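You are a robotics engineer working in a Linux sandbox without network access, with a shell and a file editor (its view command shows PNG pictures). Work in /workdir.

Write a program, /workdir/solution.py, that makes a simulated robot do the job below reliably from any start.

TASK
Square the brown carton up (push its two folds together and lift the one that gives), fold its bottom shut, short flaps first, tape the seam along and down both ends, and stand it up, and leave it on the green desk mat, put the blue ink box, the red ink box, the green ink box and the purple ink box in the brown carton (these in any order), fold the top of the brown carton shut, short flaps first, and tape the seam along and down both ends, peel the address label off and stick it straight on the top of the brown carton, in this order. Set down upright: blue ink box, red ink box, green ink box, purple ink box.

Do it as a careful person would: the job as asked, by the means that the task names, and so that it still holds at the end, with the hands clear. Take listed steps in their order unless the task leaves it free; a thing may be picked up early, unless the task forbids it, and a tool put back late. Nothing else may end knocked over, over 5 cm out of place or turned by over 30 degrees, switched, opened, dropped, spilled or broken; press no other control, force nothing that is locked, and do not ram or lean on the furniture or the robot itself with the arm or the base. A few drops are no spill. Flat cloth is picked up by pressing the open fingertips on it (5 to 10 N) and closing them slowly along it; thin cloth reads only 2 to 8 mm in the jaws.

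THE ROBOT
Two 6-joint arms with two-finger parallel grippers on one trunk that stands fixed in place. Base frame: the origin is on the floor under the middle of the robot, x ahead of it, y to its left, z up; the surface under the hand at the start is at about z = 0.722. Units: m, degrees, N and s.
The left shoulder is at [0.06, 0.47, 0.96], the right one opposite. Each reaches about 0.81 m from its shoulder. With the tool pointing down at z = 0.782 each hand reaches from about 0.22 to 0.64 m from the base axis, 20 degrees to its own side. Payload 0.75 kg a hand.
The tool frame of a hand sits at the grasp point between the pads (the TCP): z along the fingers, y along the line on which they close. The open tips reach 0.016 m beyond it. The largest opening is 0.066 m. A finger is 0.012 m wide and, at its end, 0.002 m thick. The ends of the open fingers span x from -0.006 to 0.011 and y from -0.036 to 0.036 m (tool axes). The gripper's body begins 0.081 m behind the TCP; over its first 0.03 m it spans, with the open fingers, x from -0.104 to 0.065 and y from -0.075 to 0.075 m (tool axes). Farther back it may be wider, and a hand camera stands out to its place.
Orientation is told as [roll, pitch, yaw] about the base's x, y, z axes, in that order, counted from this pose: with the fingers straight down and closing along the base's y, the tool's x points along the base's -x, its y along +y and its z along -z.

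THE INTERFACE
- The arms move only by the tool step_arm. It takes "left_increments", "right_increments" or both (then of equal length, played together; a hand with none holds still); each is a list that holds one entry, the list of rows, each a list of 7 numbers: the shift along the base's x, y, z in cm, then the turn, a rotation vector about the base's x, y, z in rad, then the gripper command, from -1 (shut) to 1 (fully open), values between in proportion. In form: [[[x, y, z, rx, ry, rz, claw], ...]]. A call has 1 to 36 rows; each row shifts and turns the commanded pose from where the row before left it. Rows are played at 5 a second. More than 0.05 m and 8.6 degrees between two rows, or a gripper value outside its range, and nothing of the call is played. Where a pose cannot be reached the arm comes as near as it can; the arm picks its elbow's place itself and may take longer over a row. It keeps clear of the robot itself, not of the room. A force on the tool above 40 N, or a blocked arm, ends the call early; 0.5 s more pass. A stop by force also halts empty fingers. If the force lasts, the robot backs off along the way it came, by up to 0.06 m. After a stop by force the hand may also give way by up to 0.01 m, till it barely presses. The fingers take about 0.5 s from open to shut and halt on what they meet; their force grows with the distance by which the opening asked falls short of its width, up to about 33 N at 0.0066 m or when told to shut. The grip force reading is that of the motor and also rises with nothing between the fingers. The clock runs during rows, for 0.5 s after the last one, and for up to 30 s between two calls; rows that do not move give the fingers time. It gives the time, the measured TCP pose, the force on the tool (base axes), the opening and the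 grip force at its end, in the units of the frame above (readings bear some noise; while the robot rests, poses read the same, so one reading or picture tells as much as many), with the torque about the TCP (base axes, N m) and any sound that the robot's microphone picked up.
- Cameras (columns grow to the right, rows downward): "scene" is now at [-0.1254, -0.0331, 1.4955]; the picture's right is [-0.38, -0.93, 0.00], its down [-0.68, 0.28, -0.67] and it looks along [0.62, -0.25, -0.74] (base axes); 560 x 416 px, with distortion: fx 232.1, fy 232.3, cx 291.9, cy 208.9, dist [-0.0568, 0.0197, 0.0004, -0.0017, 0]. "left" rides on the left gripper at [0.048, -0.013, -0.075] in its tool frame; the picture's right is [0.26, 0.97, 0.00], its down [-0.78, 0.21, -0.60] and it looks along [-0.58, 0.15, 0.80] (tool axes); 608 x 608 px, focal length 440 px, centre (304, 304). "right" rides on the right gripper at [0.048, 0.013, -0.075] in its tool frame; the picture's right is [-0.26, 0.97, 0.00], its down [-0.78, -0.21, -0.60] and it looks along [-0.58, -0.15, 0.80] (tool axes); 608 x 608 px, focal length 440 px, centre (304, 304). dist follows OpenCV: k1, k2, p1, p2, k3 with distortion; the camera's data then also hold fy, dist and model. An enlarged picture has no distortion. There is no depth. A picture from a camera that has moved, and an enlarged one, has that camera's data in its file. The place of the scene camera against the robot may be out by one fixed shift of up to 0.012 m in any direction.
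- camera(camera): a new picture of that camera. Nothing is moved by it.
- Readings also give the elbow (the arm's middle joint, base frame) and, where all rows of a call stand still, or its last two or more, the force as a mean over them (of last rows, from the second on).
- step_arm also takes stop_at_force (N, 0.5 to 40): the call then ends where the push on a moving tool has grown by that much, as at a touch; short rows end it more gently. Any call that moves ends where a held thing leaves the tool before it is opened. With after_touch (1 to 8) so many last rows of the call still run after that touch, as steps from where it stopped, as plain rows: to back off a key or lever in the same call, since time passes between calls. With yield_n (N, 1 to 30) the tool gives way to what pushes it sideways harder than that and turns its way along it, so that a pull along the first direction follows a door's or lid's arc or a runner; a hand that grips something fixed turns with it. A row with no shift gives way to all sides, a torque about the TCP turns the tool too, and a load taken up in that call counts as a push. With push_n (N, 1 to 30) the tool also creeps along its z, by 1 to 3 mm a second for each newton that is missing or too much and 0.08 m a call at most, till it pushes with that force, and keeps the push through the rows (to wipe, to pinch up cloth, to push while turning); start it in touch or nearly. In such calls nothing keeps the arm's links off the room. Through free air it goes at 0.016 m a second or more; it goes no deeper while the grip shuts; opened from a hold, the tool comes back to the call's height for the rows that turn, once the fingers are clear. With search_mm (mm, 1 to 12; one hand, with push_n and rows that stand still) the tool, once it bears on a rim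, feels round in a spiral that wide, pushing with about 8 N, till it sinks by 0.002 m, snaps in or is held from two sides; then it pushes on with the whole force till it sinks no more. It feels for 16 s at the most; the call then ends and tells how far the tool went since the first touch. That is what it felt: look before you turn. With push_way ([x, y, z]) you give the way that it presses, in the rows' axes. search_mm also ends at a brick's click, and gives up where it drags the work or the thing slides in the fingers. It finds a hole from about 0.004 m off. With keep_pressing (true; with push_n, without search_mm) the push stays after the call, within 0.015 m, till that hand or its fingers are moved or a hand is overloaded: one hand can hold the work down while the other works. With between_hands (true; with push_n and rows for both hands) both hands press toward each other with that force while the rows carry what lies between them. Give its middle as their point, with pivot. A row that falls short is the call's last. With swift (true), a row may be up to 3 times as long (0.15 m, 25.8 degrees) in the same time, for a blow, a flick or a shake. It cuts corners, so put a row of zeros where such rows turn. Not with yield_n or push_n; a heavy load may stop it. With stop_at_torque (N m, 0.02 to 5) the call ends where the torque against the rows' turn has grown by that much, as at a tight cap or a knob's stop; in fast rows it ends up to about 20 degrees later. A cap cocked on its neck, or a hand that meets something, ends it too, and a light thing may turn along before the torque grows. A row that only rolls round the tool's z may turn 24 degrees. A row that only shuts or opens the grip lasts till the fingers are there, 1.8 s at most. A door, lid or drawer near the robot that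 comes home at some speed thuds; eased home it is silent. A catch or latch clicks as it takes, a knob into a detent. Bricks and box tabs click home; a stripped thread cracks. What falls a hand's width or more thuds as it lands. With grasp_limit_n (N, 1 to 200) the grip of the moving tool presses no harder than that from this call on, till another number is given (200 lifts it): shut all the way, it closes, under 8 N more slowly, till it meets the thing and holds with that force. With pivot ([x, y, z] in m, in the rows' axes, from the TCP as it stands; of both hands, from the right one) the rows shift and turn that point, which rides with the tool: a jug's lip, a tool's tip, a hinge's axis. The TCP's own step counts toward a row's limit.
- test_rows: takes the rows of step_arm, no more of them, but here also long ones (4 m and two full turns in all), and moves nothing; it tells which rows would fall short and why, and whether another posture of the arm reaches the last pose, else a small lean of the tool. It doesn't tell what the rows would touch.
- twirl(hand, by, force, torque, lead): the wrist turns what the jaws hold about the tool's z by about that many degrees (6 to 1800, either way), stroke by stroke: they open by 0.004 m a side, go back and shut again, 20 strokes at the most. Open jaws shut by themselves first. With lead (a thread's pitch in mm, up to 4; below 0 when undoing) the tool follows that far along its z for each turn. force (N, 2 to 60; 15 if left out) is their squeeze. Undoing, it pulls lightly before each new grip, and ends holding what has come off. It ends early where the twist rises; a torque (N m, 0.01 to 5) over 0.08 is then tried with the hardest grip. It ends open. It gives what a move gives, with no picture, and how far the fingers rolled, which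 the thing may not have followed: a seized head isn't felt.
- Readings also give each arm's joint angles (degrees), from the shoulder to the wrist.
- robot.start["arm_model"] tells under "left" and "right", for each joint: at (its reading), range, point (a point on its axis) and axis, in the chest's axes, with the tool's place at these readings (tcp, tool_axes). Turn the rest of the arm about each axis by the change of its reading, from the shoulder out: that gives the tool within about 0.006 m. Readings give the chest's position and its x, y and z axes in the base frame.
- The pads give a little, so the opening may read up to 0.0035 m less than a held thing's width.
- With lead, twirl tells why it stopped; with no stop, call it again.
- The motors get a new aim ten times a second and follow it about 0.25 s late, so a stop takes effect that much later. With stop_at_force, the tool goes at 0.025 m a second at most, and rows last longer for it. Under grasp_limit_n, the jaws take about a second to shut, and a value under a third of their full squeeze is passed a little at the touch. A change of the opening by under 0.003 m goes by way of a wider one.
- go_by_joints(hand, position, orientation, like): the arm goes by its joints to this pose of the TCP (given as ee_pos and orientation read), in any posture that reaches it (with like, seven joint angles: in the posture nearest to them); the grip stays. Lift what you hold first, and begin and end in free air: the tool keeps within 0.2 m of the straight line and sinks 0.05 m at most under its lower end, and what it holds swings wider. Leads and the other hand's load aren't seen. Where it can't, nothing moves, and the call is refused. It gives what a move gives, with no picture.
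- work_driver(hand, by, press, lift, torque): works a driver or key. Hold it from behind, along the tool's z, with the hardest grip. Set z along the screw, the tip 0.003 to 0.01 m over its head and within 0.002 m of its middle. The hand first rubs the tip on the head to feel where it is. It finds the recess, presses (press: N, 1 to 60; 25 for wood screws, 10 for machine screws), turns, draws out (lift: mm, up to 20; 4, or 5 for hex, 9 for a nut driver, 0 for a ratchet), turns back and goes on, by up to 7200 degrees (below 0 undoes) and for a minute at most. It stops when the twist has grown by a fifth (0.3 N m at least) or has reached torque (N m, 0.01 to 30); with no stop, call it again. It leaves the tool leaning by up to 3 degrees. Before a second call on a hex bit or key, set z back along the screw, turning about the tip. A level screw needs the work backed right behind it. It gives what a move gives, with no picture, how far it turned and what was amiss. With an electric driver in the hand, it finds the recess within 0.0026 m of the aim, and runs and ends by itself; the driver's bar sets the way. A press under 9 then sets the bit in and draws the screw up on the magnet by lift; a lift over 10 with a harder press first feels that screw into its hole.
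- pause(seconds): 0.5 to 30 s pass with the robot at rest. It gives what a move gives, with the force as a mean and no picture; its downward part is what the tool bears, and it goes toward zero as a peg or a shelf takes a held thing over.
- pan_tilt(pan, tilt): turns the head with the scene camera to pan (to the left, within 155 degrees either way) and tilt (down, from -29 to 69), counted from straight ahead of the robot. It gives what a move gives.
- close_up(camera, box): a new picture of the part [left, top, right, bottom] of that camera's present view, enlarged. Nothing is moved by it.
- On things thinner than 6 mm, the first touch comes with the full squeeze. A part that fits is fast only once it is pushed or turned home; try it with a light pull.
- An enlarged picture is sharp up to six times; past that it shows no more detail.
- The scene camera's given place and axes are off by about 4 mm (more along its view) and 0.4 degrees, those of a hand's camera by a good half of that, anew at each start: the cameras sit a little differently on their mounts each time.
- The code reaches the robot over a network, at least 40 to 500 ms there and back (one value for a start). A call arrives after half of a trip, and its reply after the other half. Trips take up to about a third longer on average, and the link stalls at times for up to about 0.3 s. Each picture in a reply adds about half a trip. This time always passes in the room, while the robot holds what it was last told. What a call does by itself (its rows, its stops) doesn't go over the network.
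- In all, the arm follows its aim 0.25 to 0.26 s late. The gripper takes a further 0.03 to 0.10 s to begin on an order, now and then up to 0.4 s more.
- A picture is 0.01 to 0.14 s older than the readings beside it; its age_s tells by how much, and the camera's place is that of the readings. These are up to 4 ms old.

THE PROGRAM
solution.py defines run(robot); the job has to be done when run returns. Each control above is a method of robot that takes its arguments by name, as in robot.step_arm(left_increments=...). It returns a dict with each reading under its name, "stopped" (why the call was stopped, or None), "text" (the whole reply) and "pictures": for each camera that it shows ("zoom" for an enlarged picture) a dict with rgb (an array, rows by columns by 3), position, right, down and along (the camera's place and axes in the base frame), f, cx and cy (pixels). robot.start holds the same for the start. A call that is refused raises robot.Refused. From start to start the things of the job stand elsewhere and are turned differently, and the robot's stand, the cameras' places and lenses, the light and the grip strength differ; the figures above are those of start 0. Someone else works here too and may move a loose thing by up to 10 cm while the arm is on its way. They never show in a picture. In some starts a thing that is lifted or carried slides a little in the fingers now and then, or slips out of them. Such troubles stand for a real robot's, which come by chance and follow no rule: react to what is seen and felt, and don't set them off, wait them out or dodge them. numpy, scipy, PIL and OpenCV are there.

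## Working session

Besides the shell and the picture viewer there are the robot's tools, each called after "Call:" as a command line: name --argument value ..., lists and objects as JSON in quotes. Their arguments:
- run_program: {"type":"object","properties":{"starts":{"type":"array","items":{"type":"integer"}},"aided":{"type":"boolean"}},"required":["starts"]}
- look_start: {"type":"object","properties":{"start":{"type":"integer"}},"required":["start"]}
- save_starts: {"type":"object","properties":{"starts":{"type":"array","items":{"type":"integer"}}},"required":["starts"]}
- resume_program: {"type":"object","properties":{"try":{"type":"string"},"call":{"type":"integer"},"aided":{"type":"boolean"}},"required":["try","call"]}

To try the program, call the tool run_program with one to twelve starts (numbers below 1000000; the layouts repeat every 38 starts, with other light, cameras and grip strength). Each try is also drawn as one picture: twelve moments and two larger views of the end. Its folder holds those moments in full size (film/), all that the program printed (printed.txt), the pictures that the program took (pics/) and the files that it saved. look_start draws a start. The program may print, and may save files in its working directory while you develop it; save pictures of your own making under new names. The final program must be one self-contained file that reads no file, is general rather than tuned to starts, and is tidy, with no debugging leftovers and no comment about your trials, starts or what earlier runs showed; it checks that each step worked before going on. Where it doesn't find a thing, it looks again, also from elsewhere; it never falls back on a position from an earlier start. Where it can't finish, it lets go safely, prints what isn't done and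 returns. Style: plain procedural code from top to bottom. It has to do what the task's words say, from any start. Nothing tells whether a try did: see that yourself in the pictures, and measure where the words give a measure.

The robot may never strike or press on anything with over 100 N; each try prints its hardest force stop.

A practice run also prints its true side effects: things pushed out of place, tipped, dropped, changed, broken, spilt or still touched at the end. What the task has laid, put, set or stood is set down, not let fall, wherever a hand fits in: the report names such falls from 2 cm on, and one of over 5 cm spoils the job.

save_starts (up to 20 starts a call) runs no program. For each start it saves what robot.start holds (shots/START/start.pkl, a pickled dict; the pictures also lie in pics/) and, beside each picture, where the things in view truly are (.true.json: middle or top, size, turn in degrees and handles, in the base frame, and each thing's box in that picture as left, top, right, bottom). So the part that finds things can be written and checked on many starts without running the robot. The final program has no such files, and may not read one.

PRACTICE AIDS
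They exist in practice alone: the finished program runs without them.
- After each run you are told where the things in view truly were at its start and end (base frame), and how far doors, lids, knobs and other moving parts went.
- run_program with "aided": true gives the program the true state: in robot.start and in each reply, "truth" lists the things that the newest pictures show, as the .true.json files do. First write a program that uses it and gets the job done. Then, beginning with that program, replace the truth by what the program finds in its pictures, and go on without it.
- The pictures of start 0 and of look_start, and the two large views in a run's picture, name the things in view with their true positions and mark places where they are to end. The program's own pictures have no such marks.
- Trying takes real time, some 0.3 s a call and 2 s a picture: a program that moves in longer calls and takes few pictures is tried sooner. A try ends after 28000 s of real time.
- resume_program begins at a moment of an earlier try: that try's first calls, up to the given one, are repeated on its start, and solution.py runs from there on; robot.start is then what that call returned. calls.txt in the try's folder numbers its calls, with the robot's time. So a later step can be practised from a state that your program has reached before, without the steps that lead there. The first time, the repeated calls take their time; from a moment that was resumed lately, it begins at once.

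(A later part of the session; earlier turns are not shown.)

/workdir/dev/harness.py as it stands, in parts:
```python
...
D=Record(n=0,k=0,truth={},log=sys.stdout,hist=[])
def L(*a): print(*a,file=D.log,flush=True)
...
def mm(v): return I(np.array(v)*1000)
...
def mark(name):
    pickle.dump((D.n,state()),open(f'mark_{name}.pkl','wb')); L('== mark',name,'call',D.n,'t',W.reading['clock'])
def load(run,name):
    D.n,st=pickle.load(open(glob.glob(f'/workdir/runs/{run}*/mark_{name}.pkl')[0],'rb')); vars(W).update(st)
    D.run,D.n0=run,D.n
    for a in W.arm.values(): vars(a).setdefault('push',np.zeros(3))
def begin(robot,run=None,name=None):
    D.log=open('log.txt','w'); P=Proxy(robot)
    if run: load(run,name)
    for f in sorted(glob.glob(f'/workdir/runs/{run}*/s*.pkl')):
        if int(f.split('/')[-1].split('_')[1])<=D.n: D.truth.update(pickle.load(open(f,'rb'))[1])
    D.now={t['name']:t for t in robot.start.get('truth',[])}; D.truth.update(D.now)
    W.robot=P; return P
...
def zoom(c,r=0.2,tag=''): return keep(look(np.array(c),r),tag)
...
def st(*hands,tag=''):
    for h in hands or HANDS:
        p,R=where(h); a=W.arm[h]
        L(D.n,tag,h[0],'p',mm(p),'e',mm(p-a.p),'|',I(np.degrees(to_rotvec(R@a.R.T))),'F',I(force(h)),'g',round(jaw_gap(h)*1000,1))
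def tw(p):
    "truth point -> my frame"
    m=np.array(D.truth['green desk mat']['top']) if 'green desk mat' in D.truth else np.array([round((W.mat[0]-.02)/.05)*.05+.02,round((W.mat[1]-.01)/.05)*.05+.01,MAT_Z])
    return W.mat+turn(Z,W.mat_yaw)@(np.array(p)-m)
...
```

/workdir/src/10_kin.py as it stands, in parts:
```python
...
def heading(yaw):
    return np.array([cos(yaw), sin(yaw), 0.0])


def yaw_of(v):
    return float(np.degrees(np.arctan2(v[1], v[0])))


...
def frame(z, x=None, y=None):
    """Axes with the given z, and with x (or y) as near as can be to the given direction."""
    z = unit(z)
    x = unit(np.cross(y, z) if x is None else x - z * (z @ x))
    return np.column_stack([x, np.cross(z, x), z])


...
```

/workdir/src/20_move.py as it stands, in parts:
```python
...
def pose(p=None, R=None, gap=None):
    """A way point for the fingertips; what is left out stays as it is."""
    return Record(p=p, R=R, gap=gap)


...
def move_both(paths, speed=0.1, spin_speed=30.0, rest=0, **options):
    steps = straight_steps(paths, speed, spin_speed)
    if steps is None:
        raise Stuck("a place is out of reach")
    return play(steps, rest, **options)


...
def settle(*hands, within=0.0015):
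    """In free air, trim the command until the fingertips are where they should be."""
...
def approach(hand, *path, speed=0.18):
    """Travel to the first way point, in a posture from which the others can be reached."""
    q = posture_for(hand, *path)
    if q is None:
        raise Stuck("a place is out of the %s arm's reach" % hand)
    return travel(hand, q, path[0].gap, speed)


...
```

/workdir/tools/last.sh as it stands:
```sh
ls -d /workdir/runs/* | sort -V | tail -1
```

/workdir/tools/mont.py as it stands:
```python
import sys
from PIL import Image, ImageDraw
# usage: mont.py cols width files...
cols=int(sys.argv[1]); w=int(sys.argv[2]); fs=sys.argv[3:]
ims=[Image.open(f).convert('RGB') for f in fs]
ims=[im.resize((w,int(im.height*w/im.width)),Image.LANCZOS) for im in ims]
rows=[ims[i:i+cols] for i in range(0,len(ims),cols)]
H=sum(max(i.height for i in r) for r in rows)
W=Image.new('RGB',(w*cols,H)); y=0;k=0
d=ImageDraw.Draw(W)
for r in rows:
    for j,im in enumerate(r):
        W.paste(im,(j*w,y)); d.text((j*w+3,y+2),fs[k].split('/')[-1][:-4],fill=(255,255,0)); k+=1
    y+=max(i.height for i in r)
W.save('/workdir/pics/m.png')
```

```bash
cd /workdir && cat src/30_see.py dev/harness.py solution.py; cat tools/v.sh tools/dry.py
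```

```text
# ---------------------------------------------------------------- pictures

OTHER, WHITE, GREEN, BROWN = range(4)
SCENE_ERROR_SPREAD = np.array([0.008, 0.008, 0.008, 0.007, 0.007, 0.007])


def as_view(picture):
    axes = np.column_stack([picture["right"], picture["down"], picture["along"]])
    return Record(rgb=np.asarray(picture["rgb"]), p=np.array(picture["position"], float), R=axes,
                  f=np.array([picture["f"], picture.get("fy", picture["f"])]),
                  centre=np.array([picture["cx"], picture["cy"]]), dist=picture.get("dist"))


def moved(view, p, R):
    return Record(**{**vars(view), "p": p, "R": R})


def true_scene_view(view, error):
    return moved(view, view.p + error[:3], from_rotvec(error[3:]) @ view.R)


def true_hand_view(view, hand, q, error):
    (p0, R0), (p, R) = chain(hand, q)[:2], chain(hand, q, error)[:2]
    return moved(view, p + R @ (R0.T @ (view.p - p0) + error[13:16]),
                 R @ from_rotvec(error[16:]) @ R0.T @ view.R)


def project(view, points):
    local = (np.asarray(points) - view.p) @ view.R
    xy = local[..., :2] / np.maximum(local[..., 2:], 0.005)
    if view.dist is not None:
        r2 = (xy ** 2).sum(-1, keepdims=True)
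        xy = xy * (1 + view.dist[0] * r2 + view.dist[1] * r2 ** 2)
    return view.centre + view.f * xy


def on_plane(view, pixels, point, normal=Z):
    """Where the rays through these pixels meet a plane."""
    xy = (np.asarray(pixels, float) - view.centre) / view.f
    rays = np.concatenate([xy, np.ones_like(xy[..., :1])], -1) @ view.R.T
    return view.p + rays * (((point - view.p) @ normal) / (rays @ normal))[..., None]


def sample(image, pixels, smooth=True):
    """The image's values at a two-dimensional array of pixel places; zero outside it."""
    places = np.clip(pixels - 0.5, -99, 9999).astype(np.float32)
    return cv2.remap(image, places, None, cv2.INTER_LINEAR if smooth else cv2.INTER_NEAREST)


def add_colours(view, white=None):
    """Add brightness, redness, blueness (all against the desk's white) and a class per pixel."""
    rgb = cv2.GaussianBlur(view.rgb.astype(np.float32), (0, 0), 0.8) + 2
    if white is None:
        pixels = rgb[::4, ::4].reshape(-1, 3)
        darkest = pixels.min(1)
        white = np.median(pixels[darkest >= np.percentile(darkest, 88)], 0)
    rgb = rgb / white
    view.white, view.light = white, rgb.mean(2)
    view.red, view.blue = np.log(rgb[..., 0] / rgb[..., 1]), np.log(rgb[..., 2] / rgb[..., 1])
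    view.kind = np.full(view.light.shape, OTHER, np.uint8)
    view.kind[(abs(view.red) < 0.13) & (abs(view.blue) < 0.15) & (view.light > 0.5)] = WHITE
    view.kind[(view.red < -0.25) & (view.blue > view.red + 0.1) & (view.blue < 0) & (view.light > 0.1)] = GREEN
    view.kind[(view.red > 0.13) & (view.red < 0.65) & (view.blue < -0.2) & (view.light > 0.1)] = BROWN
    return view


def scene_picture(points):
    """An enlarged picture from the head that just holds these points."""
    pixels = project(W.head, points)
    size = np.array(W.head.rgb.shape[1::-1])
    span = size * min(1.0, max((np.ptp(pixels, axis=0) / size).max(), 1 / 6))
    corner = np.clip((pixels.min(0) + pixels.max(0) - span) / 2, 0, size - span)
    box = [int(v) for v in (*corner, *(corner + span))]
    return as_view(W.robot.close_up(camera="scene", box=box)["pictures"]["zoom"])


def around(centre, radius):
    return centre + radius * np.vstack([W.head.R.T[:2], -W.head.R.T[:2]])


def look(centre, radius):
    """A picture from the head of what lies within radius of centre."""
    view = true_scene_view(scene_picture(around(centre, radius)), W.scene_error)
    return add_colours(view, W.white.get("scene"))


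def hand_look(hand):
    view = as_view(W.robot.camera(camera=hand)["pictures"][hand])
    return add_colours(true_hand_view(view, hand, read_joints(hand), W.arm[hand].error), W.white.get(hand))


def from_above(view, image, centre, half, cell=0.002, smooth=False):
    """The image laid out on the level plane through centre (rows along x), and each cell's place."""
    ticks = np.arange(-half, half, cell)
    places = centre + ticks[:, None, None] * X + ticks[None, :, None] * Y
    return sample(image, project(view, places), smooth), places


def best_rectangle(score, places, size, yaws):
    """Middle, yaw and mean score of the rectangle that covers most of a score laid out from above."""
    cell = dist(places[0, 0], places[1, 0])
    middle = (np.array(score.shape) - 1) / 2
    best = (-np.inf,)
    for yaw in yaws:
        spin = cv2.getRotationMatrix2D(tuple(middle), -float(yaw), 1)
        turned = cv2.warpAffine(score.astype(np.float32), spin, score.shape)
        means = cv2.blur(turned, (round(size[1] / cell), round(size[0] / cell)), borderType=cv2.BORDER_CONSTANT)
        if means.max() > best[0]:
            offset = (np.array(np.unravel_index(means.argmax(), means.shape)) - middle) * cell
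            best = (means.max(), places.mean((0, 1)) + turn(Z, yaw) @ np.append(offset, 0), float(yaw))
    return best[1], best[2], float(best[0])


def outline(corners, spacing=0.006, closed=True):
    """Points along a polygon, and its direction at each."""
    points, ways = [], []
    for a, b in zip(corners if closed else corners[:-1], np.roll(corners, -1, 0)):
        count = max(1, int(dist(a, b) / spacing))
        points += [a + (b - a) * (i + 0.5) / count for i in range(count)]
        ways += [unit(b - a)] * count
    return np.array(points), np.array(ways)


def rectangle(size):
    return np.array([[1, 1, 0], [-1, 1, 0], [-1, -1, 0], [1, -1, 0]]) * np.append(size[:2], 0) / 2


def find_edges(view, points, ways, inside, outside, reach):
    """Near each point of an outline (anticlockwise), the pixel where inside changes to outside."""
    pixels = project(view, points)
    along = project(view, points + 0.001 * ways) - pixels
    normals = along[:, ::-1] * [-1, 1] / (np.linalg.norm(along, axis=1, keepdims=True) + 1e-9)
    offsets = np.arange(-reach - 4, reach + 4.1, 0.5)
    lines = pixels[:, None] + offsets[:, None] * normals[:, None]
    colour = sample(view.rgb.astype(np.float32), lines)
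    change = ndimage.gaussian_filter1d(np.linalg.norm(colour[:, 10:-6] - colour[:, 6:-10], axis=2), 1.5, axis=1)
    change *= sample(inside.astype(np.uint8), lines, False)[:, :-16]
    change *= sample(outside.astype(np.uint8), lines, False)[:, 16:]
    found = (change.max(1) > 8) & ((points - view.p) @ view.R[:, 2] > 0.03)
    return pixels + offsets[8 + change.argmax(1), None] * normals, normals, found


def edge_misfit(view, points, edges):
    pixels, normals, found = edges
    return ((project(view, points[found]) - pixels[found]) * normals[found]).sum(1)


# ---------------------------------------------------------------- calibration on the mat

def mat_outline(place):
    points, ways = outline(rectangle(MAT_SIZE), 0.008)
    R = turn(Z, place[2])
    return points @ R.T + [place[0], place[1], MAT_Z], ways @ R.T


def spot_mat(view):
    kinds, places = from_above(view, view.kind, np.array([0.45, -0.15, MAT_Z]), 0.5, 0.004)
    score = 1.0 * (kinds == GREEN) + 0.15 * (kinds == BROWN) - 1.0 * (kinds == WHITE)
    centre, yaw, share = best_rectangle(score, places, MAT_SIZE, range(-20, 21, 2))
    return (centre, yaw) if share > 0.2 else None


def find_mat():
    """Turn the head to the mat; it stays so from here on."""
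    for pan, tilt in ((-12, 50), (-35, 50), (15, 50)):
        note(W.robot.pan_tilt(pan=pan, tilt=tilt))
        note(W.robot.pause(seconds=0.5))
        W.head = add_colours(as_view(W.robot.camera(camera="scene")["pictures"]["scene"]))
        found = spot_mat(W.head)
        if found:
            W.mat, W.mat_yaw = found
            return
    raise Stuck("the green desk mat is not in sight")


def viewing_postures(hand, count):
    """Postures, as unlike as can be, in which the hand's camera sees the mat."""
    sight = np.array([-0.58, 0.15 if hand == "left" else -0.15, 0.8])
    options = []
    for yaw in range(0, 360, 30):
        for lean in (10, 30, 50):
            for roll in range(0, 360, 40):
                R = leaning(yaw, lean, roll)
                p = W.mat - 0.42 * R @ sight - R @ [0.048, 0, -0.091]
                for q in postures(hand, p, R)[:1]:
                    if (R @ sight)[2] < -0.6 and p[0] > 0.26 and joint_room(q) > 8 and q[4] > 20 and abs(q[3]) < 110:
                        options.append(q)
    options = [q for q in options if clearance(hand, q, OPEN) > 0.06]
    marks = np.array([[*(q[:3] / 30), q[3] / 40, q[4] / 35, cos(q[5]), sin(q[5])] for q in options])
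    chosen = [int(marks[:, 1].argmax())]
    while len(chosen) < count:
        chosen.append(int(np.linalg.norm(marks[:, None] - marks[chosen], axis=2).min(1).argmax()))
    return sorted((options[i] for i in chosen), key=lambda q: q[5])


def fit_errors(shots):
    """Fit the mat's place and the errors of the head and both arms to pictures of the mat."""
    count = len(ARM_ERROR_SPREAD)
    spread = np.r_[0.1, 0.1, 5.0, SCENE_ERROR_SPREAD, ARM_ERROR_SPREAD, ARM_ERROR_SPREAD]
    first = np.r_[W.mat[:2], W.mat_yaw, np.zeros(len(spread) - 3)]
    part = {"scene": slice(3, 9), "left": slice(9, 9 + count), "right": slice(9 + count, None)}
    rim, ways = outline(rectangle(MAT_SIZE), 0.008)

    def laid_out(x):
        values = first + x * spread
        views = [true_scene_view(view, values[part[camera]]) if camera == "scene"
                 else true_hand_view(view, camera, q, values[part[camera]]) for camera, q, view in shots]
        return views, rim @ turn(Z, values[2]).T + [values[0], values[1], MAT_Z]

    def misfits(x):
        views, points = laid_out(x)
        return [edge_misfit(view, points, found) for view, found in zip(views, edges)]

    x = np.zeros(len(spread))
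    for reach in (60, 30, 12, 5, 3):
        views, points = laid_out(x)
        edges = [find_edges(view, points, ways @ turn(Z, W.mat_yaw).T, view.kind == GREEN, view.kind == WHITE, reach)
                 for view in views]
        misfit = np.concatenate(misfits(x))
        slopes = np.column_stack([(np.concatenate(misfits(x + 0.001 * e)) - misfit) / 0.001 for e in np.eye(len(x))])
        step = np.zeros(len(x))
        for scale in np.geomspace(reach, reach / 5, 8):
            weighted = slopes.T / (1 + ((misfit + slopes @ step) / scale) ** 2) ** 2 / (1.2 * reach) ** 2
            step = -np.linalg.solve(weighted @ slopes + np.eye(len(x)), weighted @ misfit + x)
        x += step
    values = first + x * spread
    W.mat, W.mat_yaw, W.scene_error = np.append(values[:2], MAT_Z), values[2], values[part["scene"]]
    for hand, arm in W.arm.items():
        arm.error = values[part[hand]]
        arm.p, arm.R = chain(hand, arm.q, arm.error)[:2]
    return [int((np.abs(misfit) < 1.5).sum()) for misfit in misfits(x)]


def calibrate():
    """Learn where the fingertips and the cameras truly are, by looking at the mat with all three."""
    shots = [("scene", None, add_colours(scene_picture(W.mat + rectangle(MAT_SIZE + 0.08))))]
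    for count in (8, 11):
        for hand in HANDS:
            for q in viewing_postures(hand, count):
                travel(hand, q)
                note(W.robot.pause(seconds=0.5))
                view = as_view(W.robot.camera(camera=hand)["pictures"][hand])
                shots.append((hand, read_joints(hand), add_colours(view)))
            park(hand)
        hits = fit_errors(shots)
        good = [camera for (camera, _, _), n in zip(shots, hits) if n > 30]
        if "scene" in good and min(good.count(hand) for hand in HANDS) >= 6:
            for camera in set(good):
                W.white[camera] = np.median([view.white for name, _, view in shots if name == camera], 0)
            return
    raise Stuck("the cameras do not agree on where the mat is")


def wake_up(robot):
    """Take the arms out of the way, find the mat and calibrate on it."""
    W.robot, W.reading, W.white = robot, robot.start, {}
    W.arm = {hand: Record(error=NO_ERROR, way=np.zeros(6), gap=OPEN, load=None, push=np.zeros(3)) for hand in HANDS}
    for hand in HANDS:
        adopt_measured(hand)
    play({hand: joint_steps(hand, [arm.q, lifted(hand, arm.q, 0.08), PARKED[hand] + [0, 4, 4, 0, 0, 0]], OPEN, 0.18)
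          for hand, arm in W.arm.items()})
    for hand in HANDS:
        go_by_joints(hand, PARKED[hand])
    find_mat()
    W.blocks = {"desk": [block([0.5, 0, TABLE_Z - 0.5], np.eye(3), [2, 3, 1])],
                "deck": [block([-0.33, 0, 0.335], np.eye(3), [1, 1.3, 1])],
                "sheet": [block(W.mat + [0.42, 0, 0.14], np.eye(3), [0.4, 0.5, 0.3])],
                "unknown": [block(W.mat + 0.04 * Z, np.eye(3), [0.6, 1.0, 0.08])]}
    calibrate()
    del W.blocks["unknown"]
import sys,pickle,glob,time,os
os.environ.setdefault('OPENBLAS_NUM_THREADS','1')
for _f in sorted(glob.glob('/workdir/src/*.py')): exec(compile(open(_f).read(),_f,'exec'))
if 'run' in globals(): run_all=run
from PIL import Image
np.set_printoptions(precision=3,suppress=True,linewidth=200)
D=Record(n=0,k=0,truth={},log=sys.stdout,hist=[])
def L(*a): print(*a,file=D.log,flush=True)
def I(v): return ' '.join(str(int(round(x))) for x in np.ravel(v))
def mm(v): return I(np.array(v)*1000)
class Proxy:
    def __init__(s,r): s._r=r; s.start=r.start; s.Refused=r.Refused
    def __getattr__(s,name):
        def f(**kw):
            D.n+=1; r=getattr(s._r,name)(**kw)
            if 'truth' in r: D.now={t['name']:t for t in r['truth']}; D.truth={**D.truth,**D.now}
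            if 'left_ee_pos' in r:
                ex=[l for l in r['text'].split('\n') if not l.startswith(('clock','left_','right_','chest','head','left joints','right joints','stops so'))]
                if ex: L('  !!',D.n,name,' / '.join(ex)[:220])
            return r
        return f
def state(): return {k:v for k,v in vars(W).items() if k!='robot'}
def mark(name):
    pickle.dump((D.n,state()),open(f'mark_{name}.pkl','wb')); L('== mark',name,'call',D.n,'t',W.reading['clock'])
def load(run,name):
    D.n,st=pickle.load(open(glob.glob(f'/workdir/runs/{run}*/mark_{name}.pkl')[0],'rb')); vars(W).update(st)
    D.run,D.n0=run,D.n
    for a in W.arm.values(): vars(a).setdefault('push',np.zeros(3))
def begin(robot,run=None,name=None):
    D.log=open('log.txt','w'); P=Proxy(robot)
    if run: load(run,name)
    for f in sorted(glob.glob(f'/workdir/runs/{run}*/s*.pkl')):
        if int(f.split('/')[-1].split('_')[1])<=D.n: D.truth.update(pickle.load(open(f,'rb'))[1])
    D.now={t['name']:t for t in robot.start.get('truth',[])}; D.truth.update(D.now)
    W.robot=P; return P
def keep(view,tag=''):
    D.k+=1; nm=f"s{D.k:02d}_{D.n}_{tag}"; Image.fromarray(view.rgb).save(nm+'.png')
    pickle.dump((Record(**{k:v for k,v in vars(view).items() if k in('rgb','p','R','f','centre','dist')}),D.truth,{k:v for k,v in state().items() if k!='head'}),open(nm+'.pkl','wb')); return view
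def zoom(c,r=0.2,tag=''): return keep(look(np.array(c),r),tag)
def cam(h): return keep(hand_look(h),h)
def st(*hands,tag=''):
    for h in hands or HANDS:
        p,R=where(h); a=W.arm[h]
        L(D.n,tag,h[0],'p',mm(p),'e',mm(p-a.p),'|',I(np.degrees(to_rotvec(R@a.R.T))),'F',I(force(h)),'g',round(jaw_gap(h)*1000,1))
def tw(p):
    "truth point -> my frame"
    m=np.array(D.truth['green desk mat']['top']) if 'green desk mat' in D.truth else np.array([round((W.mat[0]-.02)/.05)*.05+.02,round((W.mat[1]-.01)/.05)*.05+.01,MAT_Z])
    return W.mat+turn(Z,W.mat_yaw)@(np.array(p)-m)
def tcarton():
    T=D.now; c=T.get('brown carton')
    L('   C',c and (mm(tw(c['centre'])),int(c['yaw']),c['tilt']),' '.join(''.join(w[0] for w in k.split()[2:])+str(round(t['now'],1 if 'wall' in k else None)) for k,t in sorted(T.items()) if 'now' in t and abs(t['now'])>0.5))
def wall(): 
    T=D.now
    for k in ('left','right'):
        if f'brown carton {k} wall' in T: return T[f'brown carton {k} wall']['now']
    return 180-T['brown carton back wall']['now'] if 'brown carton back wall' in T else -1
def touch_z(h,top,bottom,step=0.001):
    "lower in small steps; return model z of contact"
    p=W.arm[h].p.copy(); p[2]=top; move(h,pose(p),speed=0.05,rest=1); f0=force(h)[2]
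    while p[2]>bottom:
        p=p-step*Z; move(h,pose(p),rest=1)
        if force(h)[2]>f0+4: break
    st(h,tag='touch'); return where(h)[0][2]
def tipof(R,way): # offset of the centre when the finger on the other side is at 0
    y=R[:,1]*np.sign(R[:,1]@way); return 0.033*y
def flat():
    c=D.truth['brown carton']; a=c['yaw']; u=heading(a)
    O=tw(c['centre']); O[2]=0.722
    return a,u,heading(a+90),O-0.1*u,O+0.1*u,O+0.24*u
ROLLER_=np.array([0.142,-0.0505,0])
def tgun():
    g=D.now.get('red tape gun')
    if not g: return L('no gun')
    p,R=where('right'); c=(tw(g['centre'])-p)@R; hd=(tw(g['handles'][0])-p)@R
    d=c-hd; beta=np.degrees(np.arctan2(d[2],-d[0])); tw_=np.degrees(np.arcsin(d[1]/np.linalg.norm(d)))-10.8
    L('   G centre',mm(c),'beta',round(beta),'twist',round(tw_),[ (k,{a:b for a,b in t.items() if a not in('name','box')}) for k,t in D.truth.items() if 'tape' in k and 'gun' not in k])
    return c,beta
def gtool(roller,tilt,t):
    c,beta=W.g; Rtg=np.array([(-cos(beta),0,sin(beta)),(0,1,0),(-sin(beta),0,-cos(beta))]).T
    Rg=turn(np.cross(Z,t),tilt)@np.column_stack([-Z,-t,np.cross(Z,t)])
    R=Rg@Rtg.T
    return pose(roller-Rg@ROLLER_-R@c,R)
import sys; sys.path.insert(0,'/workdir/dev')
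from harness import *
def run(robot):
    P=begin(robot,'028','pulled'); h='right'
    S,t=W.x
    a,u,v,A,B,C=flat()
    W.arm['left'].push=0*Z; shift('left',0.03*Z)
    move('left',pose(np.array([0.48,0.07,0.82]),leaning(-75,65,90)))
    move(h,gtool(S+0.04*Z,20,t),speed=0.05)
    def lk(): 
        cam('left'); st(h); tcarton()
    for S,tilt,dz in ((A+0.07*u+0.01*v,0,-0.014),(A+0.25*u-0.04*v,-18,-0.01),(A+0.29*u-0.07*v,-37,-0.01),(A+0.31*u-0.08*v,-45,-0.008)):
        S[2]=0.7335+0.012
        if tilt<0: t=heading(150)
        move(h,gtool(S+0.04*Z,tilt,t),speed=0.08)
        move(h,gtool(S+dz*Z,tilt,t),speed=0.03,rest=8); lk()
        move(h,gtool(S+dz*Z+0.05*t,max(tilt,-38),t),gtool(S+0.04*Z+0.06*t,max(tilt,-38),t),speed=0.03,rest=1); lk(); zoom(S,0.14)
D=$(sh /workdir/tools/last.sh); date +%T; echo $D; tail -c 1500 $D/printed.txt; cat $D/log.txt; python3 /workdir/tools/mont.py ${1:-3} ${2:-480} $D/s*${3:-}.png
"dry run of solution.py with a fake robot (ideal arms, last picture and truth of the mark's run)"
import sys,os,glob,pickle,runpy
sys.path.insert(0,'/workdir/dev'); os.makedirs('/tmp/dry',exist_ok=True); os.chdir('/tmp/dry')
import harness as H, numpy as np
from scipy.spatial.transform import Rotation
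class Fake:
    Refused=Exception
    @property
    def start(s): return {'truth':list(s.last()[1].values())}
    def last(s):
        fs=[f for f in glob.glob(f'/workdir/runs/{H.D.run}*/s*.pkl') if int(f.split('/')[-1].split('_')[1])<=H.D.n0] or ['/workdir/runs/025_start18/s01_59_.pkl']
        return pickle.load(open(sorted(fs)[-1],'rb'))
    def __getattr__(s,name):
        def f(**kw):
            r=dict(H.W.reading); r['stopped']=None; r['text']=''; r.pop('truth',None)
            for h in H.HANDS:
                q=H.W.arm[h].q
                if name=='go_by_joints' and kw['hand']==h: q=np.delete(kw['like'],2)*H.JOINT_SIGN[h]
                r[h+'_joint angles']=np.insert(q*H.JOINT_SIGN[h],2,0); r[h+'_finger_gap']=H.W.arm[h].gap
                c=H.clearance(h,q)
                if c<0 and name=='step_arm': print('  call',H.D.n,h,'clearance',round(c*1000))
            if name in('camera','close_up'):
                v=s.last()[0]; pic=dict(rgb=v.rgb,position=v.p,right=v.R[:,0],down=v.R[:,1],along=v.R[:,2],f=v.f[0],cx=v.centre[0],cy=v.centre[1])
                return {'pictures':{k:pic for k in('zoom','scene','left','right')}}
            return r
        return f
runpy.run_path('/workdir/solution.py')['run'](Fake()); print('dry ok, calls',H.D.n)
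```

```bash
cd /workdir && sh tools/v.sh 3 520
```

```text
03:55:35
/workdir/runs/031_start18
98  r p 523 -41 931 e 4 1 11 | 2 1 -2 F 1 0 8 g 21.8
   C ('470 -85 724', -95, 0) bw178.0 lw2.0
100  r p 460 -37 970 e 1 -1 -4 | 0 1 0 F 2 2 -10 g 21.8
   C ('470 -85 724', -95, 0) bw178.0 lw2.0
104  r p 508 -261 909 e 4 -2 5 | 2 2 -2 F 1 -1 5 g 21.8
   C ('470 -86 727', -95, 2) bw178.0 lw2.0
106  r p 452 -232 951 e 1 -2 -4 | 0 0 0 F 2 1 -10 g 21.8
   C ('470 -85 724', -95, 0) bw178.0 lw2.0
110  r p 514 -323 868 e 1 -1 1 | 1 2 -2 F -3 0 5 g 21.8
   C ('470 -86 727', -95, 2) bw178.0 lw2.0
112  r p 460 -292 914 e -1 0 -2 | 0 0 0 F 7 0 -10 g 21.8
   C ('470 -85 724', -95, 0) bw178.0 lw2.0
116  r p 521 -352 858 e 6 -3 10 | 1 1 -2 F -6 -1 11 g 21.8
   C ('470 -86 739', -95, 5) bw178.0 lw2.0
118  r p 448 -313 912 e -2 -1 -2 | 0 0 0 F 6 1 -10 g 21.8
   C ('470 -85 724', -95, 0) bw178.0 lw2.0
```

View /workdir/pics/m.png

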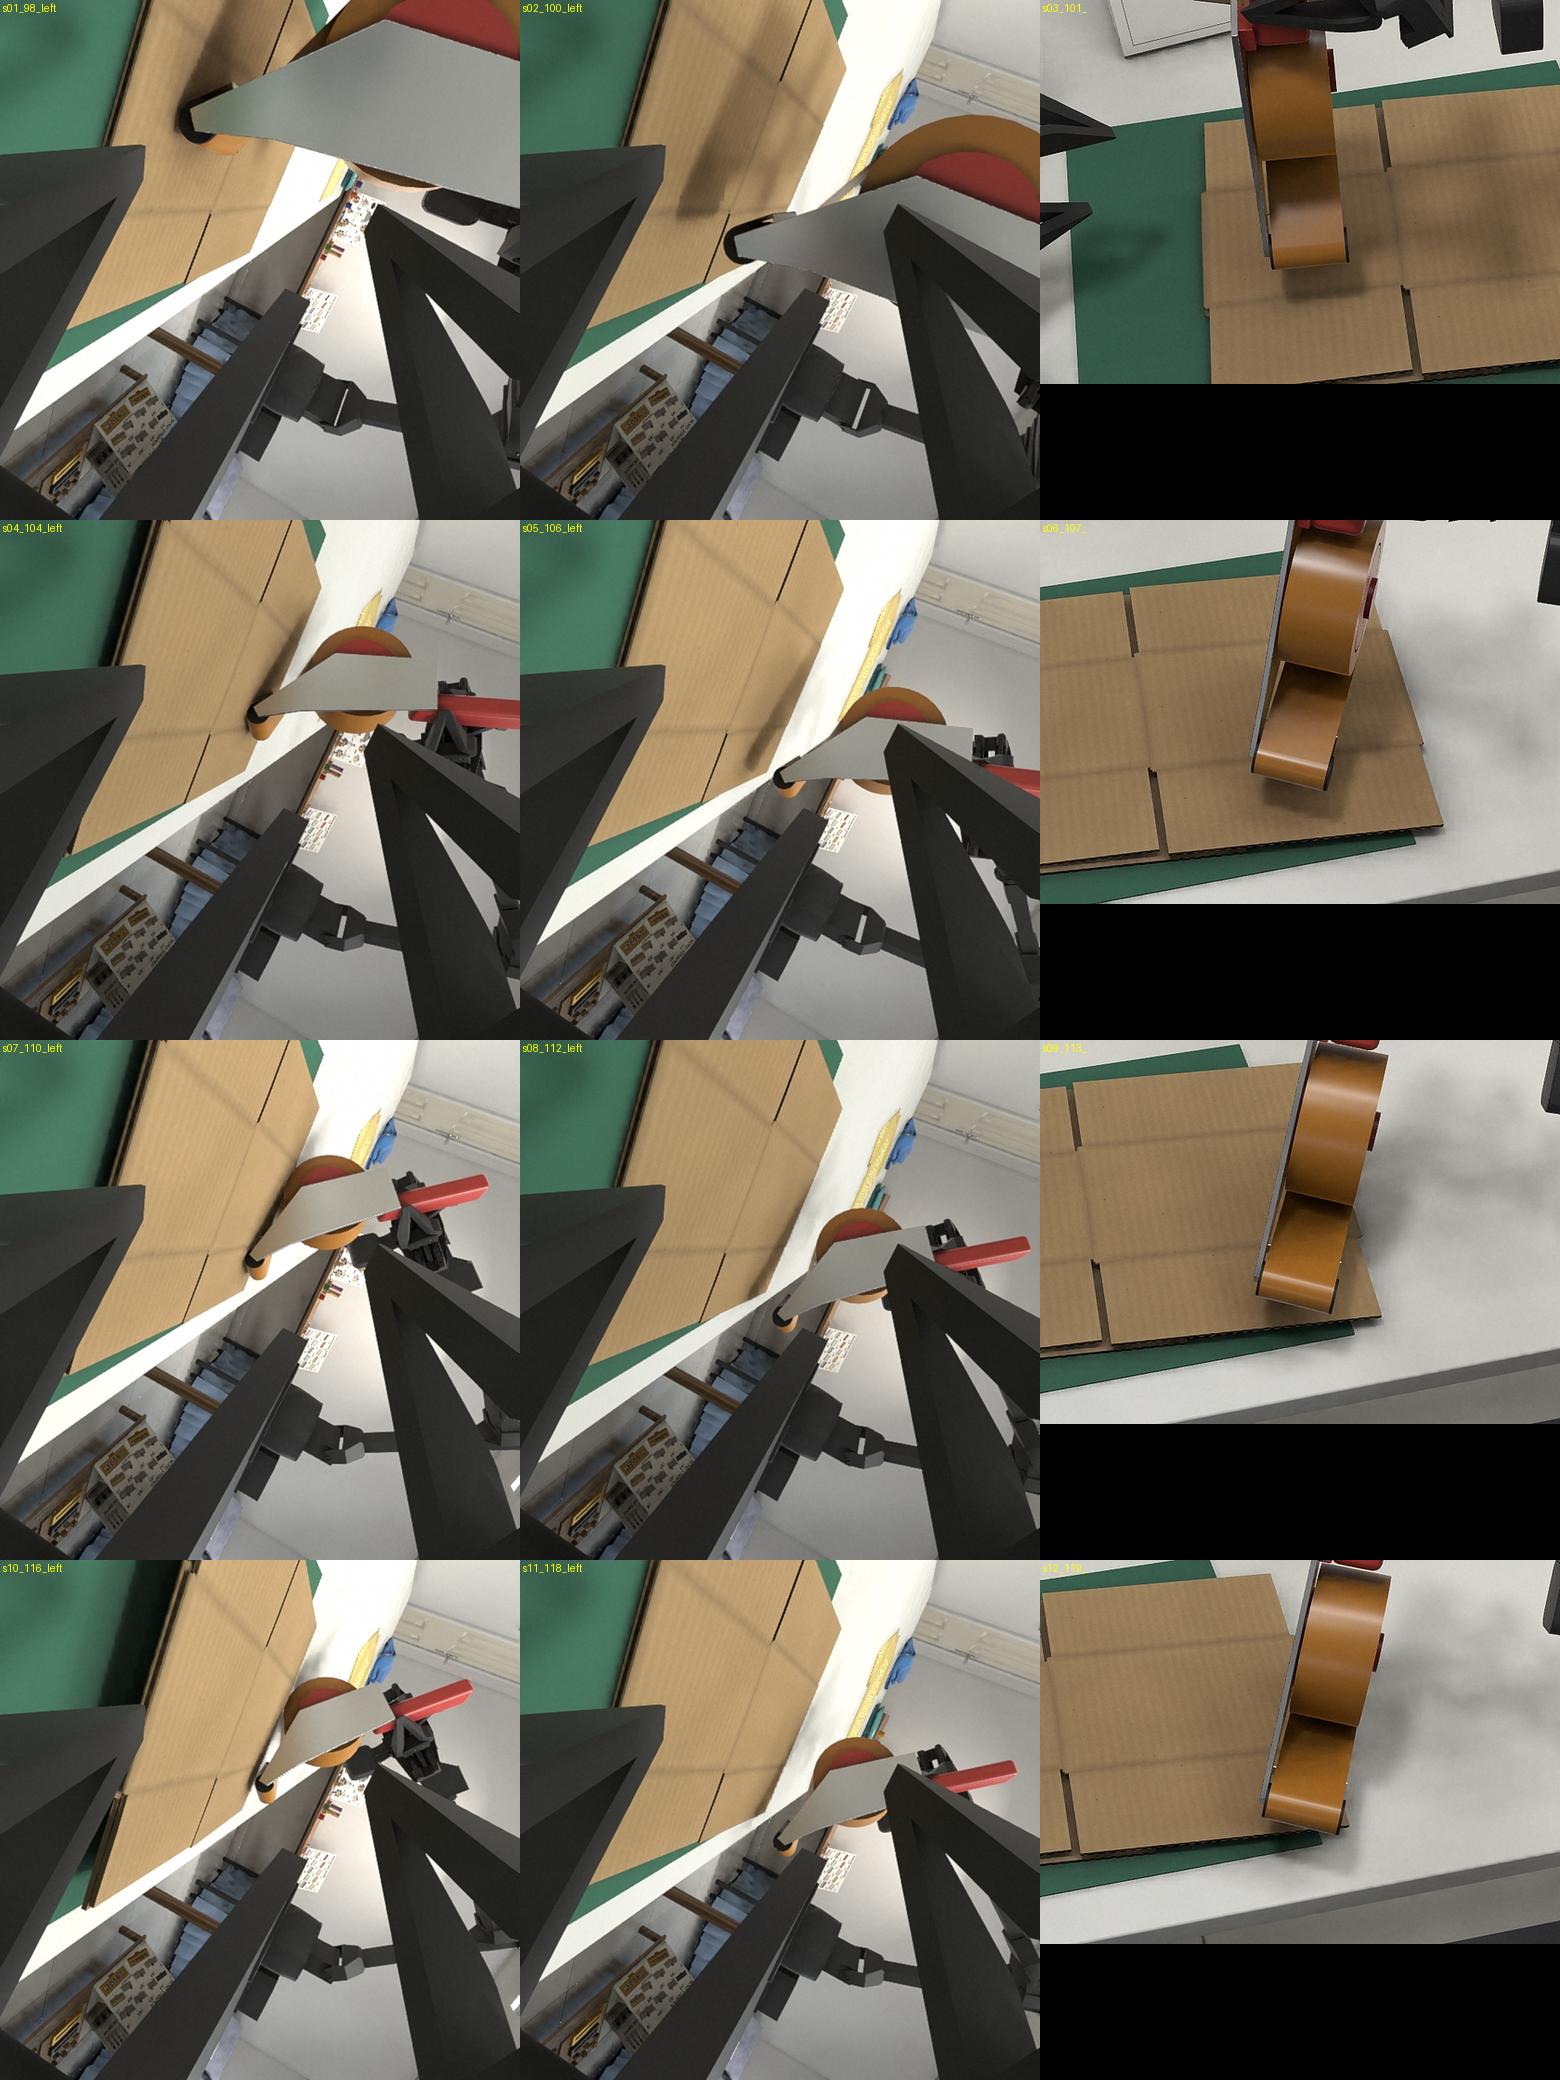

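View /workdir/start0/pics/000_scene.png

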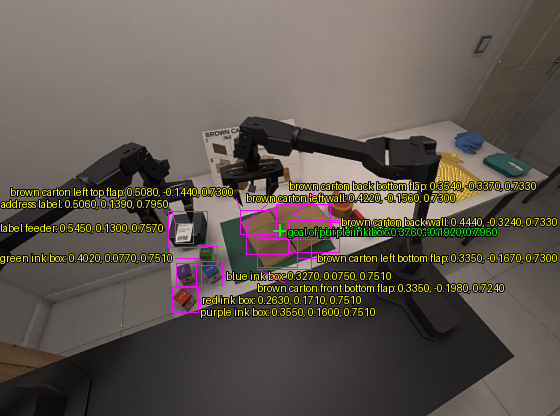

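```bash
cd /workdir && ls runs/023_start18 | head -40; python3 - <<'E'
import pickle,glob,sys
sys.path.insert(0,'dev')
from harness import *
f=sorted(glob.glob('runs/023_start18/s*.pkl'))[-1]
v,T,S=pickle.load(open(f,'rb'))
for k,t in T.items(): print({a:b for a,b in t.items() if a!='box'})
print(S['mat'],S['mat_yaw'],S['arm']['left'].p,S['arm']['right'].p)
E
cat runs/023_start18/solution.py 2>/dev/null | head -50
```

```text
calls.txt
film
film.png
log.txt
mark_held.pkl
mark_set.pkl
pics
printed.txt
s01_90_.pkl
s01_90_.png
s02_94_.pkl
s02_94_.png
s03_98_.pkl
s03_98_.png
s04_102_.pkl
s04_102_.png
s05_106_.pkl
s05_106_.png
s06_113_.pkl
s06_113_.png
s07_116_.pkl
s07_116_.png
s08_118_.pkl
s08_118_.png
solution.py
{'name': 'brown carton', 'centre': [0.48, -0.073, 0.724], 'size': [0.2, 0.111, 0.004], 'yaw': -97.0, 'tilt': 0, 'foot_top_z': [0.722, 0.725]}
{'name': 'blue ink box', 'centre': [0.378, 0.166, 0.751], 'size': [0.042, 0.042, 0.062], 'yaw': 46.0, 'tilt': 0, 'foot_top_z': [0.72, 0.782]}
{'name': 'red ink box', 'centre': [0.362, 0.252, 0.751], 'size': [0.042, 0.042, 0.062], 'yaw': -64.0, 'tilt': 0, 'foot_top_z': [0.72, 0.782]}
{'name': 'green ink box', 'centre': [0.523, 0.225, 0.751], 'size': [0.042, 0.042, 0.062], 'yaw': -93.0, 'tilt': 0, 'foot_top_z': [0.72, 0.782]}
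{'name': 'purple ink box', 'centre': [0.451, 0.26, 0.751], 'size': [0.042, 0.042, 0.062], 'yaw': 61.0, 'tilt': 0, 'foot_top_z': [0.72, 0.782]}
{'name': 'address label', 'centre': [0.629, 0.224, 0.795], 'size': [0.055, 0.085, 0.0], 'yaw': -110.0, 'tilt': 0, 'foot_top_z': [0.794, 0.796]}
{'name': 'brown carton right wall', 'centre': [0.466, -0.193, 0.793], 'moves': 'turns', 'axis': [-0.99, 0.12, 0.0], 'pivot': [0.468, -0.173, 0.725], 'now': 74.9, 'shut_open': [90.0, 0.0]}
{'name': 'brown carton right bottom flap', 'centre': [0.379, -0.182, 0.793], 'handles': [[0.353, -0.173, 0.771]], 'moves': 'turns', 'axis': [0.03, 0.26, -0.97], 'pivot': [0.414, -0.186, 0.793], 'now': -0.0, 'shut_open': [90.0, 0.0]}
{'name': 'brown carton right top flap', 'centre': [0.553, -0.203, 0.793], 'handles': [[0.58, -0.206, 0.793]], 'moves': 'turns', 'axis': [-0.03, -0.26, 0.97], 'pivot': [0.517, -0.199, 0.793], 'now': -0.0, 'shut_open': [90.0, 0.0]}
{'name': 'brown carton back wall', 'centre': [0.476, -0.109, 0.863], 'moves': 'turns', 'axis': [-0.99, 0.12, 0.0], 'pivot': [0.464, -0.209, 0.861], 'now': 105.1, 'shut_open': [90.0, 0.0]}
{'name': 'brown carton back bottom flap', 'centre': [0.385, -0.099, 0.863], 'handles': [[0.354, -0.127, 0.863]], 'moves': 'turns', 'axis': [-0.12, -0.99, 0.0], 'pivot': [0.421, -0.103, 0.863], 'now': 0.0, 'shut_open': [90.0, 0.0]}
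{'name': 'brown carton back top flap', 'centre': [0.566, -0.12, 0.863], 'handles': [[0.594, -0.124, 0.863]], 'moves': 'turns', 'axis': [0.12, 0.99, 0.0], 'pivot': [0.531, -0.116, 0.863], 'now': 0.0, 'shut_open': [90.0, 0.0]}
{'name': 'red tape gun', 'centre': [0.446, -0.547, 0.749], 'size': [0.307, 0.125, 0.058], 'yaw': 7.0, 'tilt': 0, 'foot_top_z': [0.72, 0.778], 'handles': [[0.355, -0.575, 0.749]]}
{'name': 'brown carton front bottom flap', 'centre': [0.389, -0.062, 0.724], 'handles': [[0.366, -0.027, 0.724]], 'moves': 'turns', 'axis': [0.12, 0.99, 0.0], 'pivot': [0.425, -0.067, 0.724], 'now': 0.1, 'shut_open': [90.0, 0.0]}
{'name': 'brown carton left wall', 'centre': [0.49, 0.01, 0.794], 'moves': 'turns', 'axis': [-0.99, 0.12, 0.0], 'pivot': [0.488, -0.01, 0.861], 'now': 74.9, 'shut_open': [90.0, 0.0]}
{'name': 'brown carton left bottom flap', 'centre': [0.403, 0.02, 0.794], 'handles': [[0.376, 0.018, 0.815]], 'moves': 'turns', 'axis': [-0.03, -0.26, 0.97], 'pivot': [0.439, 0.016, 0.794], 'now': -0.0, 'shut_open': [90.0, 0.0]}
[ 0.469 -0.091  0.722] -0.0696055702395083 [0.337 0.51  1.132] [ 0.443 -0.29   0.833]
import sys; sys.path.insert(0,'/workdir/dev')
from harness import *
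def run(robot):
    P=begin(robot,'019','square')
    a,u,v,A,B,C=flat(); th=wall()
    def look_(): zoom(B+0.05*Z,0.28); tcarton()
    off=where('right')[0]-(B+0.14*(cos(th)*u+sin(th)*Z)); L(off)
    off[2]-=0.002
    def arc(th): return B+0.14*(cos(th)*u+sin(th)*Z)+off
    W.arm['right'].push=-6*Z-1.5*u; move('right',pose(arc(90)),rest=2); st()
    W.arm['left'].push=0*Z
    move('left',pose(A-0.03*u+0.01*Z),pose(A-0.12*u+0.12*Z)); park('left')
    look_(); mark('held')
    th=90
    for top in (105,120,135,150,165):
        for t in np.linspace(th,top,3)[1:]:
            W.arm['right'].push=-5*(cos(t)*u+sin(t)*Z)*sin(t)**4+1.5*(-sin(t)*u+cos(t)*Z)
            move('right',pose(arc(t)),speed=0.05)
        note(P.pause(seconds=1))
        st('right'); look_(); th=top
        if wall()<top-12: break
    for t in np.linspace(th,90,6):
        W.arm['right'].push=-5*(cos(t)*u+sin(t)*Z)*sin(t)**4
        move('right',pose(arc(t)),speed=0.05)
    look_()
    W.arm['right'].push=0*Z; move('right',*[pose(arc(t)+0.001*Z) for t in np.linspace(90,50,6)],speed=0.03); shift('right',0.03*u)
    look_();note(P.pause(seconds=10));look_()
    mark('set')
```

```bash
cd /workdir && cat >> dev/harness.py <<'E'
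def tbox(T=None,show=True):
    "true carton pose: columns u, e2 (to front wall), h (bottom->top)"
    T=T or D.now; th=90
    for k,f in (('left',lambda a:a),('right',lambda a:a),('back',lambda a:180-a)):
        if f'brown carton {k} wall' in T: th=f(T[f'brown carton {k} wall']['now'])
    d=cos(th)*X-sin(th)*Y; n=sin(th)*X+cos(th)*Y
    mid={'front':-.07*d+.002*Y,'back':.07*d-.002*Y,'right':.1*X+.002*n,'left':-.1*X-.002*n}
    a,b,fl=[],[],{}
    for k,m in mid.items():
        t=T.get('brown carton' if k=='front' else f'brown carton {k} wall')
        if t: a.append(m); b.append(tw(t['centre']))
        for e,s in (('bottom',-1),('top',1)):
            t=T.get(f'brown carton {k} {e} flap')
            if t: a.append(m+s*(.0555 if k in('front','back') else .0518)*Z); b.append(tw(t['pivot'])); fl[k[0]+e[0]]=t['now']
    if len(a)<3: L('   box unseen',fl); return None
    a,b=np.array(a),np.array(b); R=Rotation.align_vectors(b-b.mean(0),a-a.mean(0))[0].as_matrix(); c=b.mean(0)-R@a.mean(0)
    if show: L('   B',mm(c),'yaw',round(yaw_of(R[:,0]),1),'up',np.round(np.degrees(np.arcsin(R[2]))).astype(int),'skew',round(th,1),' '.join(k+str(round(v)) for k,v in sorted(fl.items(),key=lambda kv:kv[0][::-1]) if abs(v)>0.5),*[(k,{a:b for a,b in t.items() if a not in('name','box')}) for k,t in T.items() if 'tape' in k and 'gun' not in k])
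    return Record(c=c,R=R,skew=th,flaps=fl)
def clamp_R(way,out,lean):
    "fingers press along way; wrist offset toward out"
    z=sin(lean)*way-cos(lean)*out
    return frame(z,x=-out)
E
cat > solution.py <<'E'
import sys; sys.path.insert(0,'/workdir/dev')
from harness import *
def run(robot):
    P=begin(robot,'023','set')
    b=tbox(D.truth); u=heading(yaw_of(b.R[:,0])); c=b.c
    def look_(): zoom([0.44,-0.09,0.84],0.22); st(); return tbox()
    S={'left':-1,'right':1}
    def at(h,c,u,ang,off=0):
        v=np.cross(Z,u); out=cos(ang)*Z+sin(ang)*v
        return pose(c+S[h]*(0.105+off)*u,clamp_R(-S[h]*u,out,58),OPEN)
    c1=np.array([0.42,-0.07,0.885]); u1=-Y
    path={h:[at(h,c+0.06*Z,u,-45,0.06),at(h,c,u,-45,0.03),at(h,c,u,-45),at(h,c+0.09*Z,u,-45)]+[at(h,c1,u1,a) for a in (-45,-22,0,22,45)]+[at(h,c1-0.036*Z,u1,45),at(h,c1-0.036*Z,u1,45,0.04)] for h in HANDS}
    for h in HANDS: approach(h,*path[h])
    move_both({h:path[h][1:2] for h in HANDS}); settle(*HANDS)
    move_both({h:path[h][2:3] for h in HANDS},speed=0.04)
    for h in HANDS: W.arm[h].push=-S[h]*6*u
    move_both({h:path[h][2:3] for h in HANDS},rest=3); look_()
    move_both({h:path[h][3:5] for h in HANDS},speed=0.06); look_()
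    move_both({h:path[h][5:7] for h in HANDS},speed=0.06); look_()
    move_both({h:path[h][7:9] for h in HANDS},speed=0.06); look_()
    move_both({h:path[h][9:10] for h in HANDS},speed=0.03); look_()
    for h in HANDS: W.arm[h].push=0*u
    move_both({h:path[h][10:] for h in HANDS},speed=0.03); look_()
    mark('stand')
E
python3 tools/dry.py | tail -3
```

```text
dry ok, calls 134
```

Call:
resume_program --try "023_start18" --call 118 --aided true

```text
start 18: the program ran to its end; ended at 249 s after 18 calls; force stops 0; side effects: none; picture: runs/032_start18/film.png
truly, at the start (base frame, m): brown carton middle [0.472, -0.085, 0.724], turned -96.0 degrees; green desk mat top [0.47, -0.09, 0.722], turned -90.0 degrees; blue ink box middle [0.378, 0.166, 0.751], turned 46.0 degrees; brown carton inside top [0.423, -0.08, 0.795], turned -96.0 degrees; red ink box middle [0.362, 0.252, 0.751], turned -64.0 degrees; green ink box middle [0.514, 0.183, 0.751], turned -73.0 degrees; purple ink box middle [0.451, 0.26, 0.751], turned 61.0 degrees; address label middle [0.629, 0.224, 0.795], turned -110.0 degrees; brown carton left bottom flap middle [0.389, -0.046, 0.73], turned to 0.0 degrees (shut 90.0, open 0.0); brown carton front bottom flap middle [0.382, -0.076, 0.724], turned to 0.0 degrees (shut 90.0, open 0.0); brown carton left wall middle [0.476, -0.056, 0.73], turned to 2.0 degrees (shut 90.0, open 0.0); brown carton back bottom flap middle [0.367, -0.215, 0.733], turned to 0.0 degrees (shut 90.0, open 0.0); brown carton back wall middle [0.457, -0.225, 0.733], turned to 178.0 degrees (shut 90.0, open 0.0); brown carton left top flap middle [0.563, -0.065, 0.73], turned to 0.0 degrees (shut 90.0, open 0.0); brown carton front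 top flap middle [0.563, -0.095, 0.724], turned to 0.0 degrees (shut 90.0, open 0.0); brown carton back top flap middle [0.548, -0.234, 0.733], turned to 0.0 degrees (shut 90.0, open 0.0)
truly, at the end (base frame, m): brown carton middle [0.33, -0.071, 0.848], turned -91.0 degrees; blue ink box middle [0.378, 0.166, 0.751], turned 46.0 degrees; brown carton inside top [0.402, -0.072, 0.898], turned -91.0 degrees; red ink box middle [0.362, 0.252, 0.751], turned -64.0 degrees; green ink box middle [0.523, 0.225, 0.751], turned -93.0 degrees; purple ink box middle [0.451, 0.26, 0.751], turned 61.0 degrees; address label middle [0.629, 0.224, 0.795], turned -110.0 degrees; brown carton right wall middle [0.401, -0.173, 0.848], turned to 90.5 degrees (shut 90.0, open 0.0); brown carton left wall middle [0.403, 0.03, 0.848], turned to 90.5 degrees (shut 90.0, open 0.0); brown carton right bottom flap middle [0.401, -0.173, 0.936], turned to -0.0 degrees (shut 90.0, open 0.0); brown carton left bottom flap middle [0.403, 0.03, 0.936], turned to -0.0 degrees (shut 90.0, open 0.0); brown carton left top flap middle [0.403, 0.03, 0.761], turned to 0.0 degrees (shut 90.0, open 0.0); brown carton right top flap middle [0.401, -0.173, 0.761], turned to -0.0 degrees (shut 90.0, open 0.0); brown carton back wall middle [0.474, -0.072, 0.848], turned to 89.5 degrees (shut 90.0, open 0.0); brown carton back bottom flap middle [0.474, -0.072, 0.94], turned to 0.0 degrees (shut 90.0, open 0.0); brown carton back top flap middle [0.473, -0.072, 0.757], turned to 2.2 degrees (shut 90.0, open 0.0)
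truly, parts that move: brown carton left bottom flap turns from 90 (shut) to 0 (open) degrees: 0 at the start, 0 to 0 on the way, -0 at the end; brown carton front bottom flap turns from 90 (shut) to 0 (open) degrees: 0 at the start, 0 to 0.1 on the way, 0.1 at the end; brown carton left wall turns from 90 (shut) to 0 (open) degrees: 2 at the start, 2 to 135 on the way, 90.5 at the end; brown carton back bottom flap turns from 90 (shut) to 0 (open) degrees: 0 at the start, 0 to 0 on the way, 0 at the end; brown carton back wall turns from 90 (shut) to 0 (open) degrees: 178 at the start, 45 to 178 on the way, 89.5 at the end; brown carton left top flap turns from 90 (shut) to 0 (open) degrees: 0 at the start, 0 to 0 on the way, 0 at the end; brown carton front top flap turns from 90 (shut) to 0 (open) degrees: 0 at the start, 0 to 0 on the way, 0 at the end; brown carton back top flap turns from 90 (shut) to 0 (open) degrees: 0 at the start, 0 to 15.5 on the way, 2.2 at the end
```

```bash
cd /workdir && sh tools/v.sh 3 480
```

```text
04:02:03
/workdir/runs/032_start18
   B 477 -90 794 yaw -96.1 up [  0 -90   0] skew 74.9 
126  l p 489 14 792 e 1 0 -2 | 0 1 0 F -1 8 4 g 65.8
126  r p 467 -195 793 e 1 0 -1 | 0 0 -1 F -3 -6 3 g 65.8
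   B 479 -92 796 yaw -96.2 up [  0 -90   0] skew 89.4 
128  l p 420 33 882 e 0 -2 -3 | 0 0 0 F 6 0 -6 g 65.9
128  r p 421 -176 885 e 1 -1 0 | 0 0 0 F 6 -3 -6 g 65.8
   B 422 -72 887 yaw -90.2 up [  1 -89   0] skew 88.9 
130  l p 418 34 883 e -2 -1 -2 | 1 0 0 F -7 10 1 g 65.9
130  r p 422 -176 886 e 2 -1 1 | 0 0 0 F -5 -7 1 g 65.8
   B 423 -72 874 yaw -89.9 up [  1 -28 -62] skew 89.7 
132  l p 418 33 883 e -2 -2 -2 | 1 0 0 F -9 10 2 g 65.9
132  r p 421 -176 885 e 1 -1 0 | 0 0 0 F -7 -7 2 g 65.8
   B 416 -72 874 yaw -90.6 up [  1  17 -73] skew 91.4 
134  l p 424 33 854 e 4 -2 5 | 0 -1 0 F -6 10 7 g 65.9
134  r p 427 -177 854 e 7 -2 5 | 1 -1 -1 F -6 -9 8 g 65.9
   B 421 -73 853 yaw -90.4 up [  0   8 -82] skew 90.7 bt16
136  l p 420 75 847 e 0 0 -2 | 1 0 0 F 8 -5 -6 g 65.9
136  r p 421 -214 850 e 1 1 1 | 0 0 0 F 8 2 -7 g 65.9
   B 401 -73 848 yaw -90.7 up [  0   0 -90] skew 90.5 bt2
== mark stand call 136 t 248.8
```

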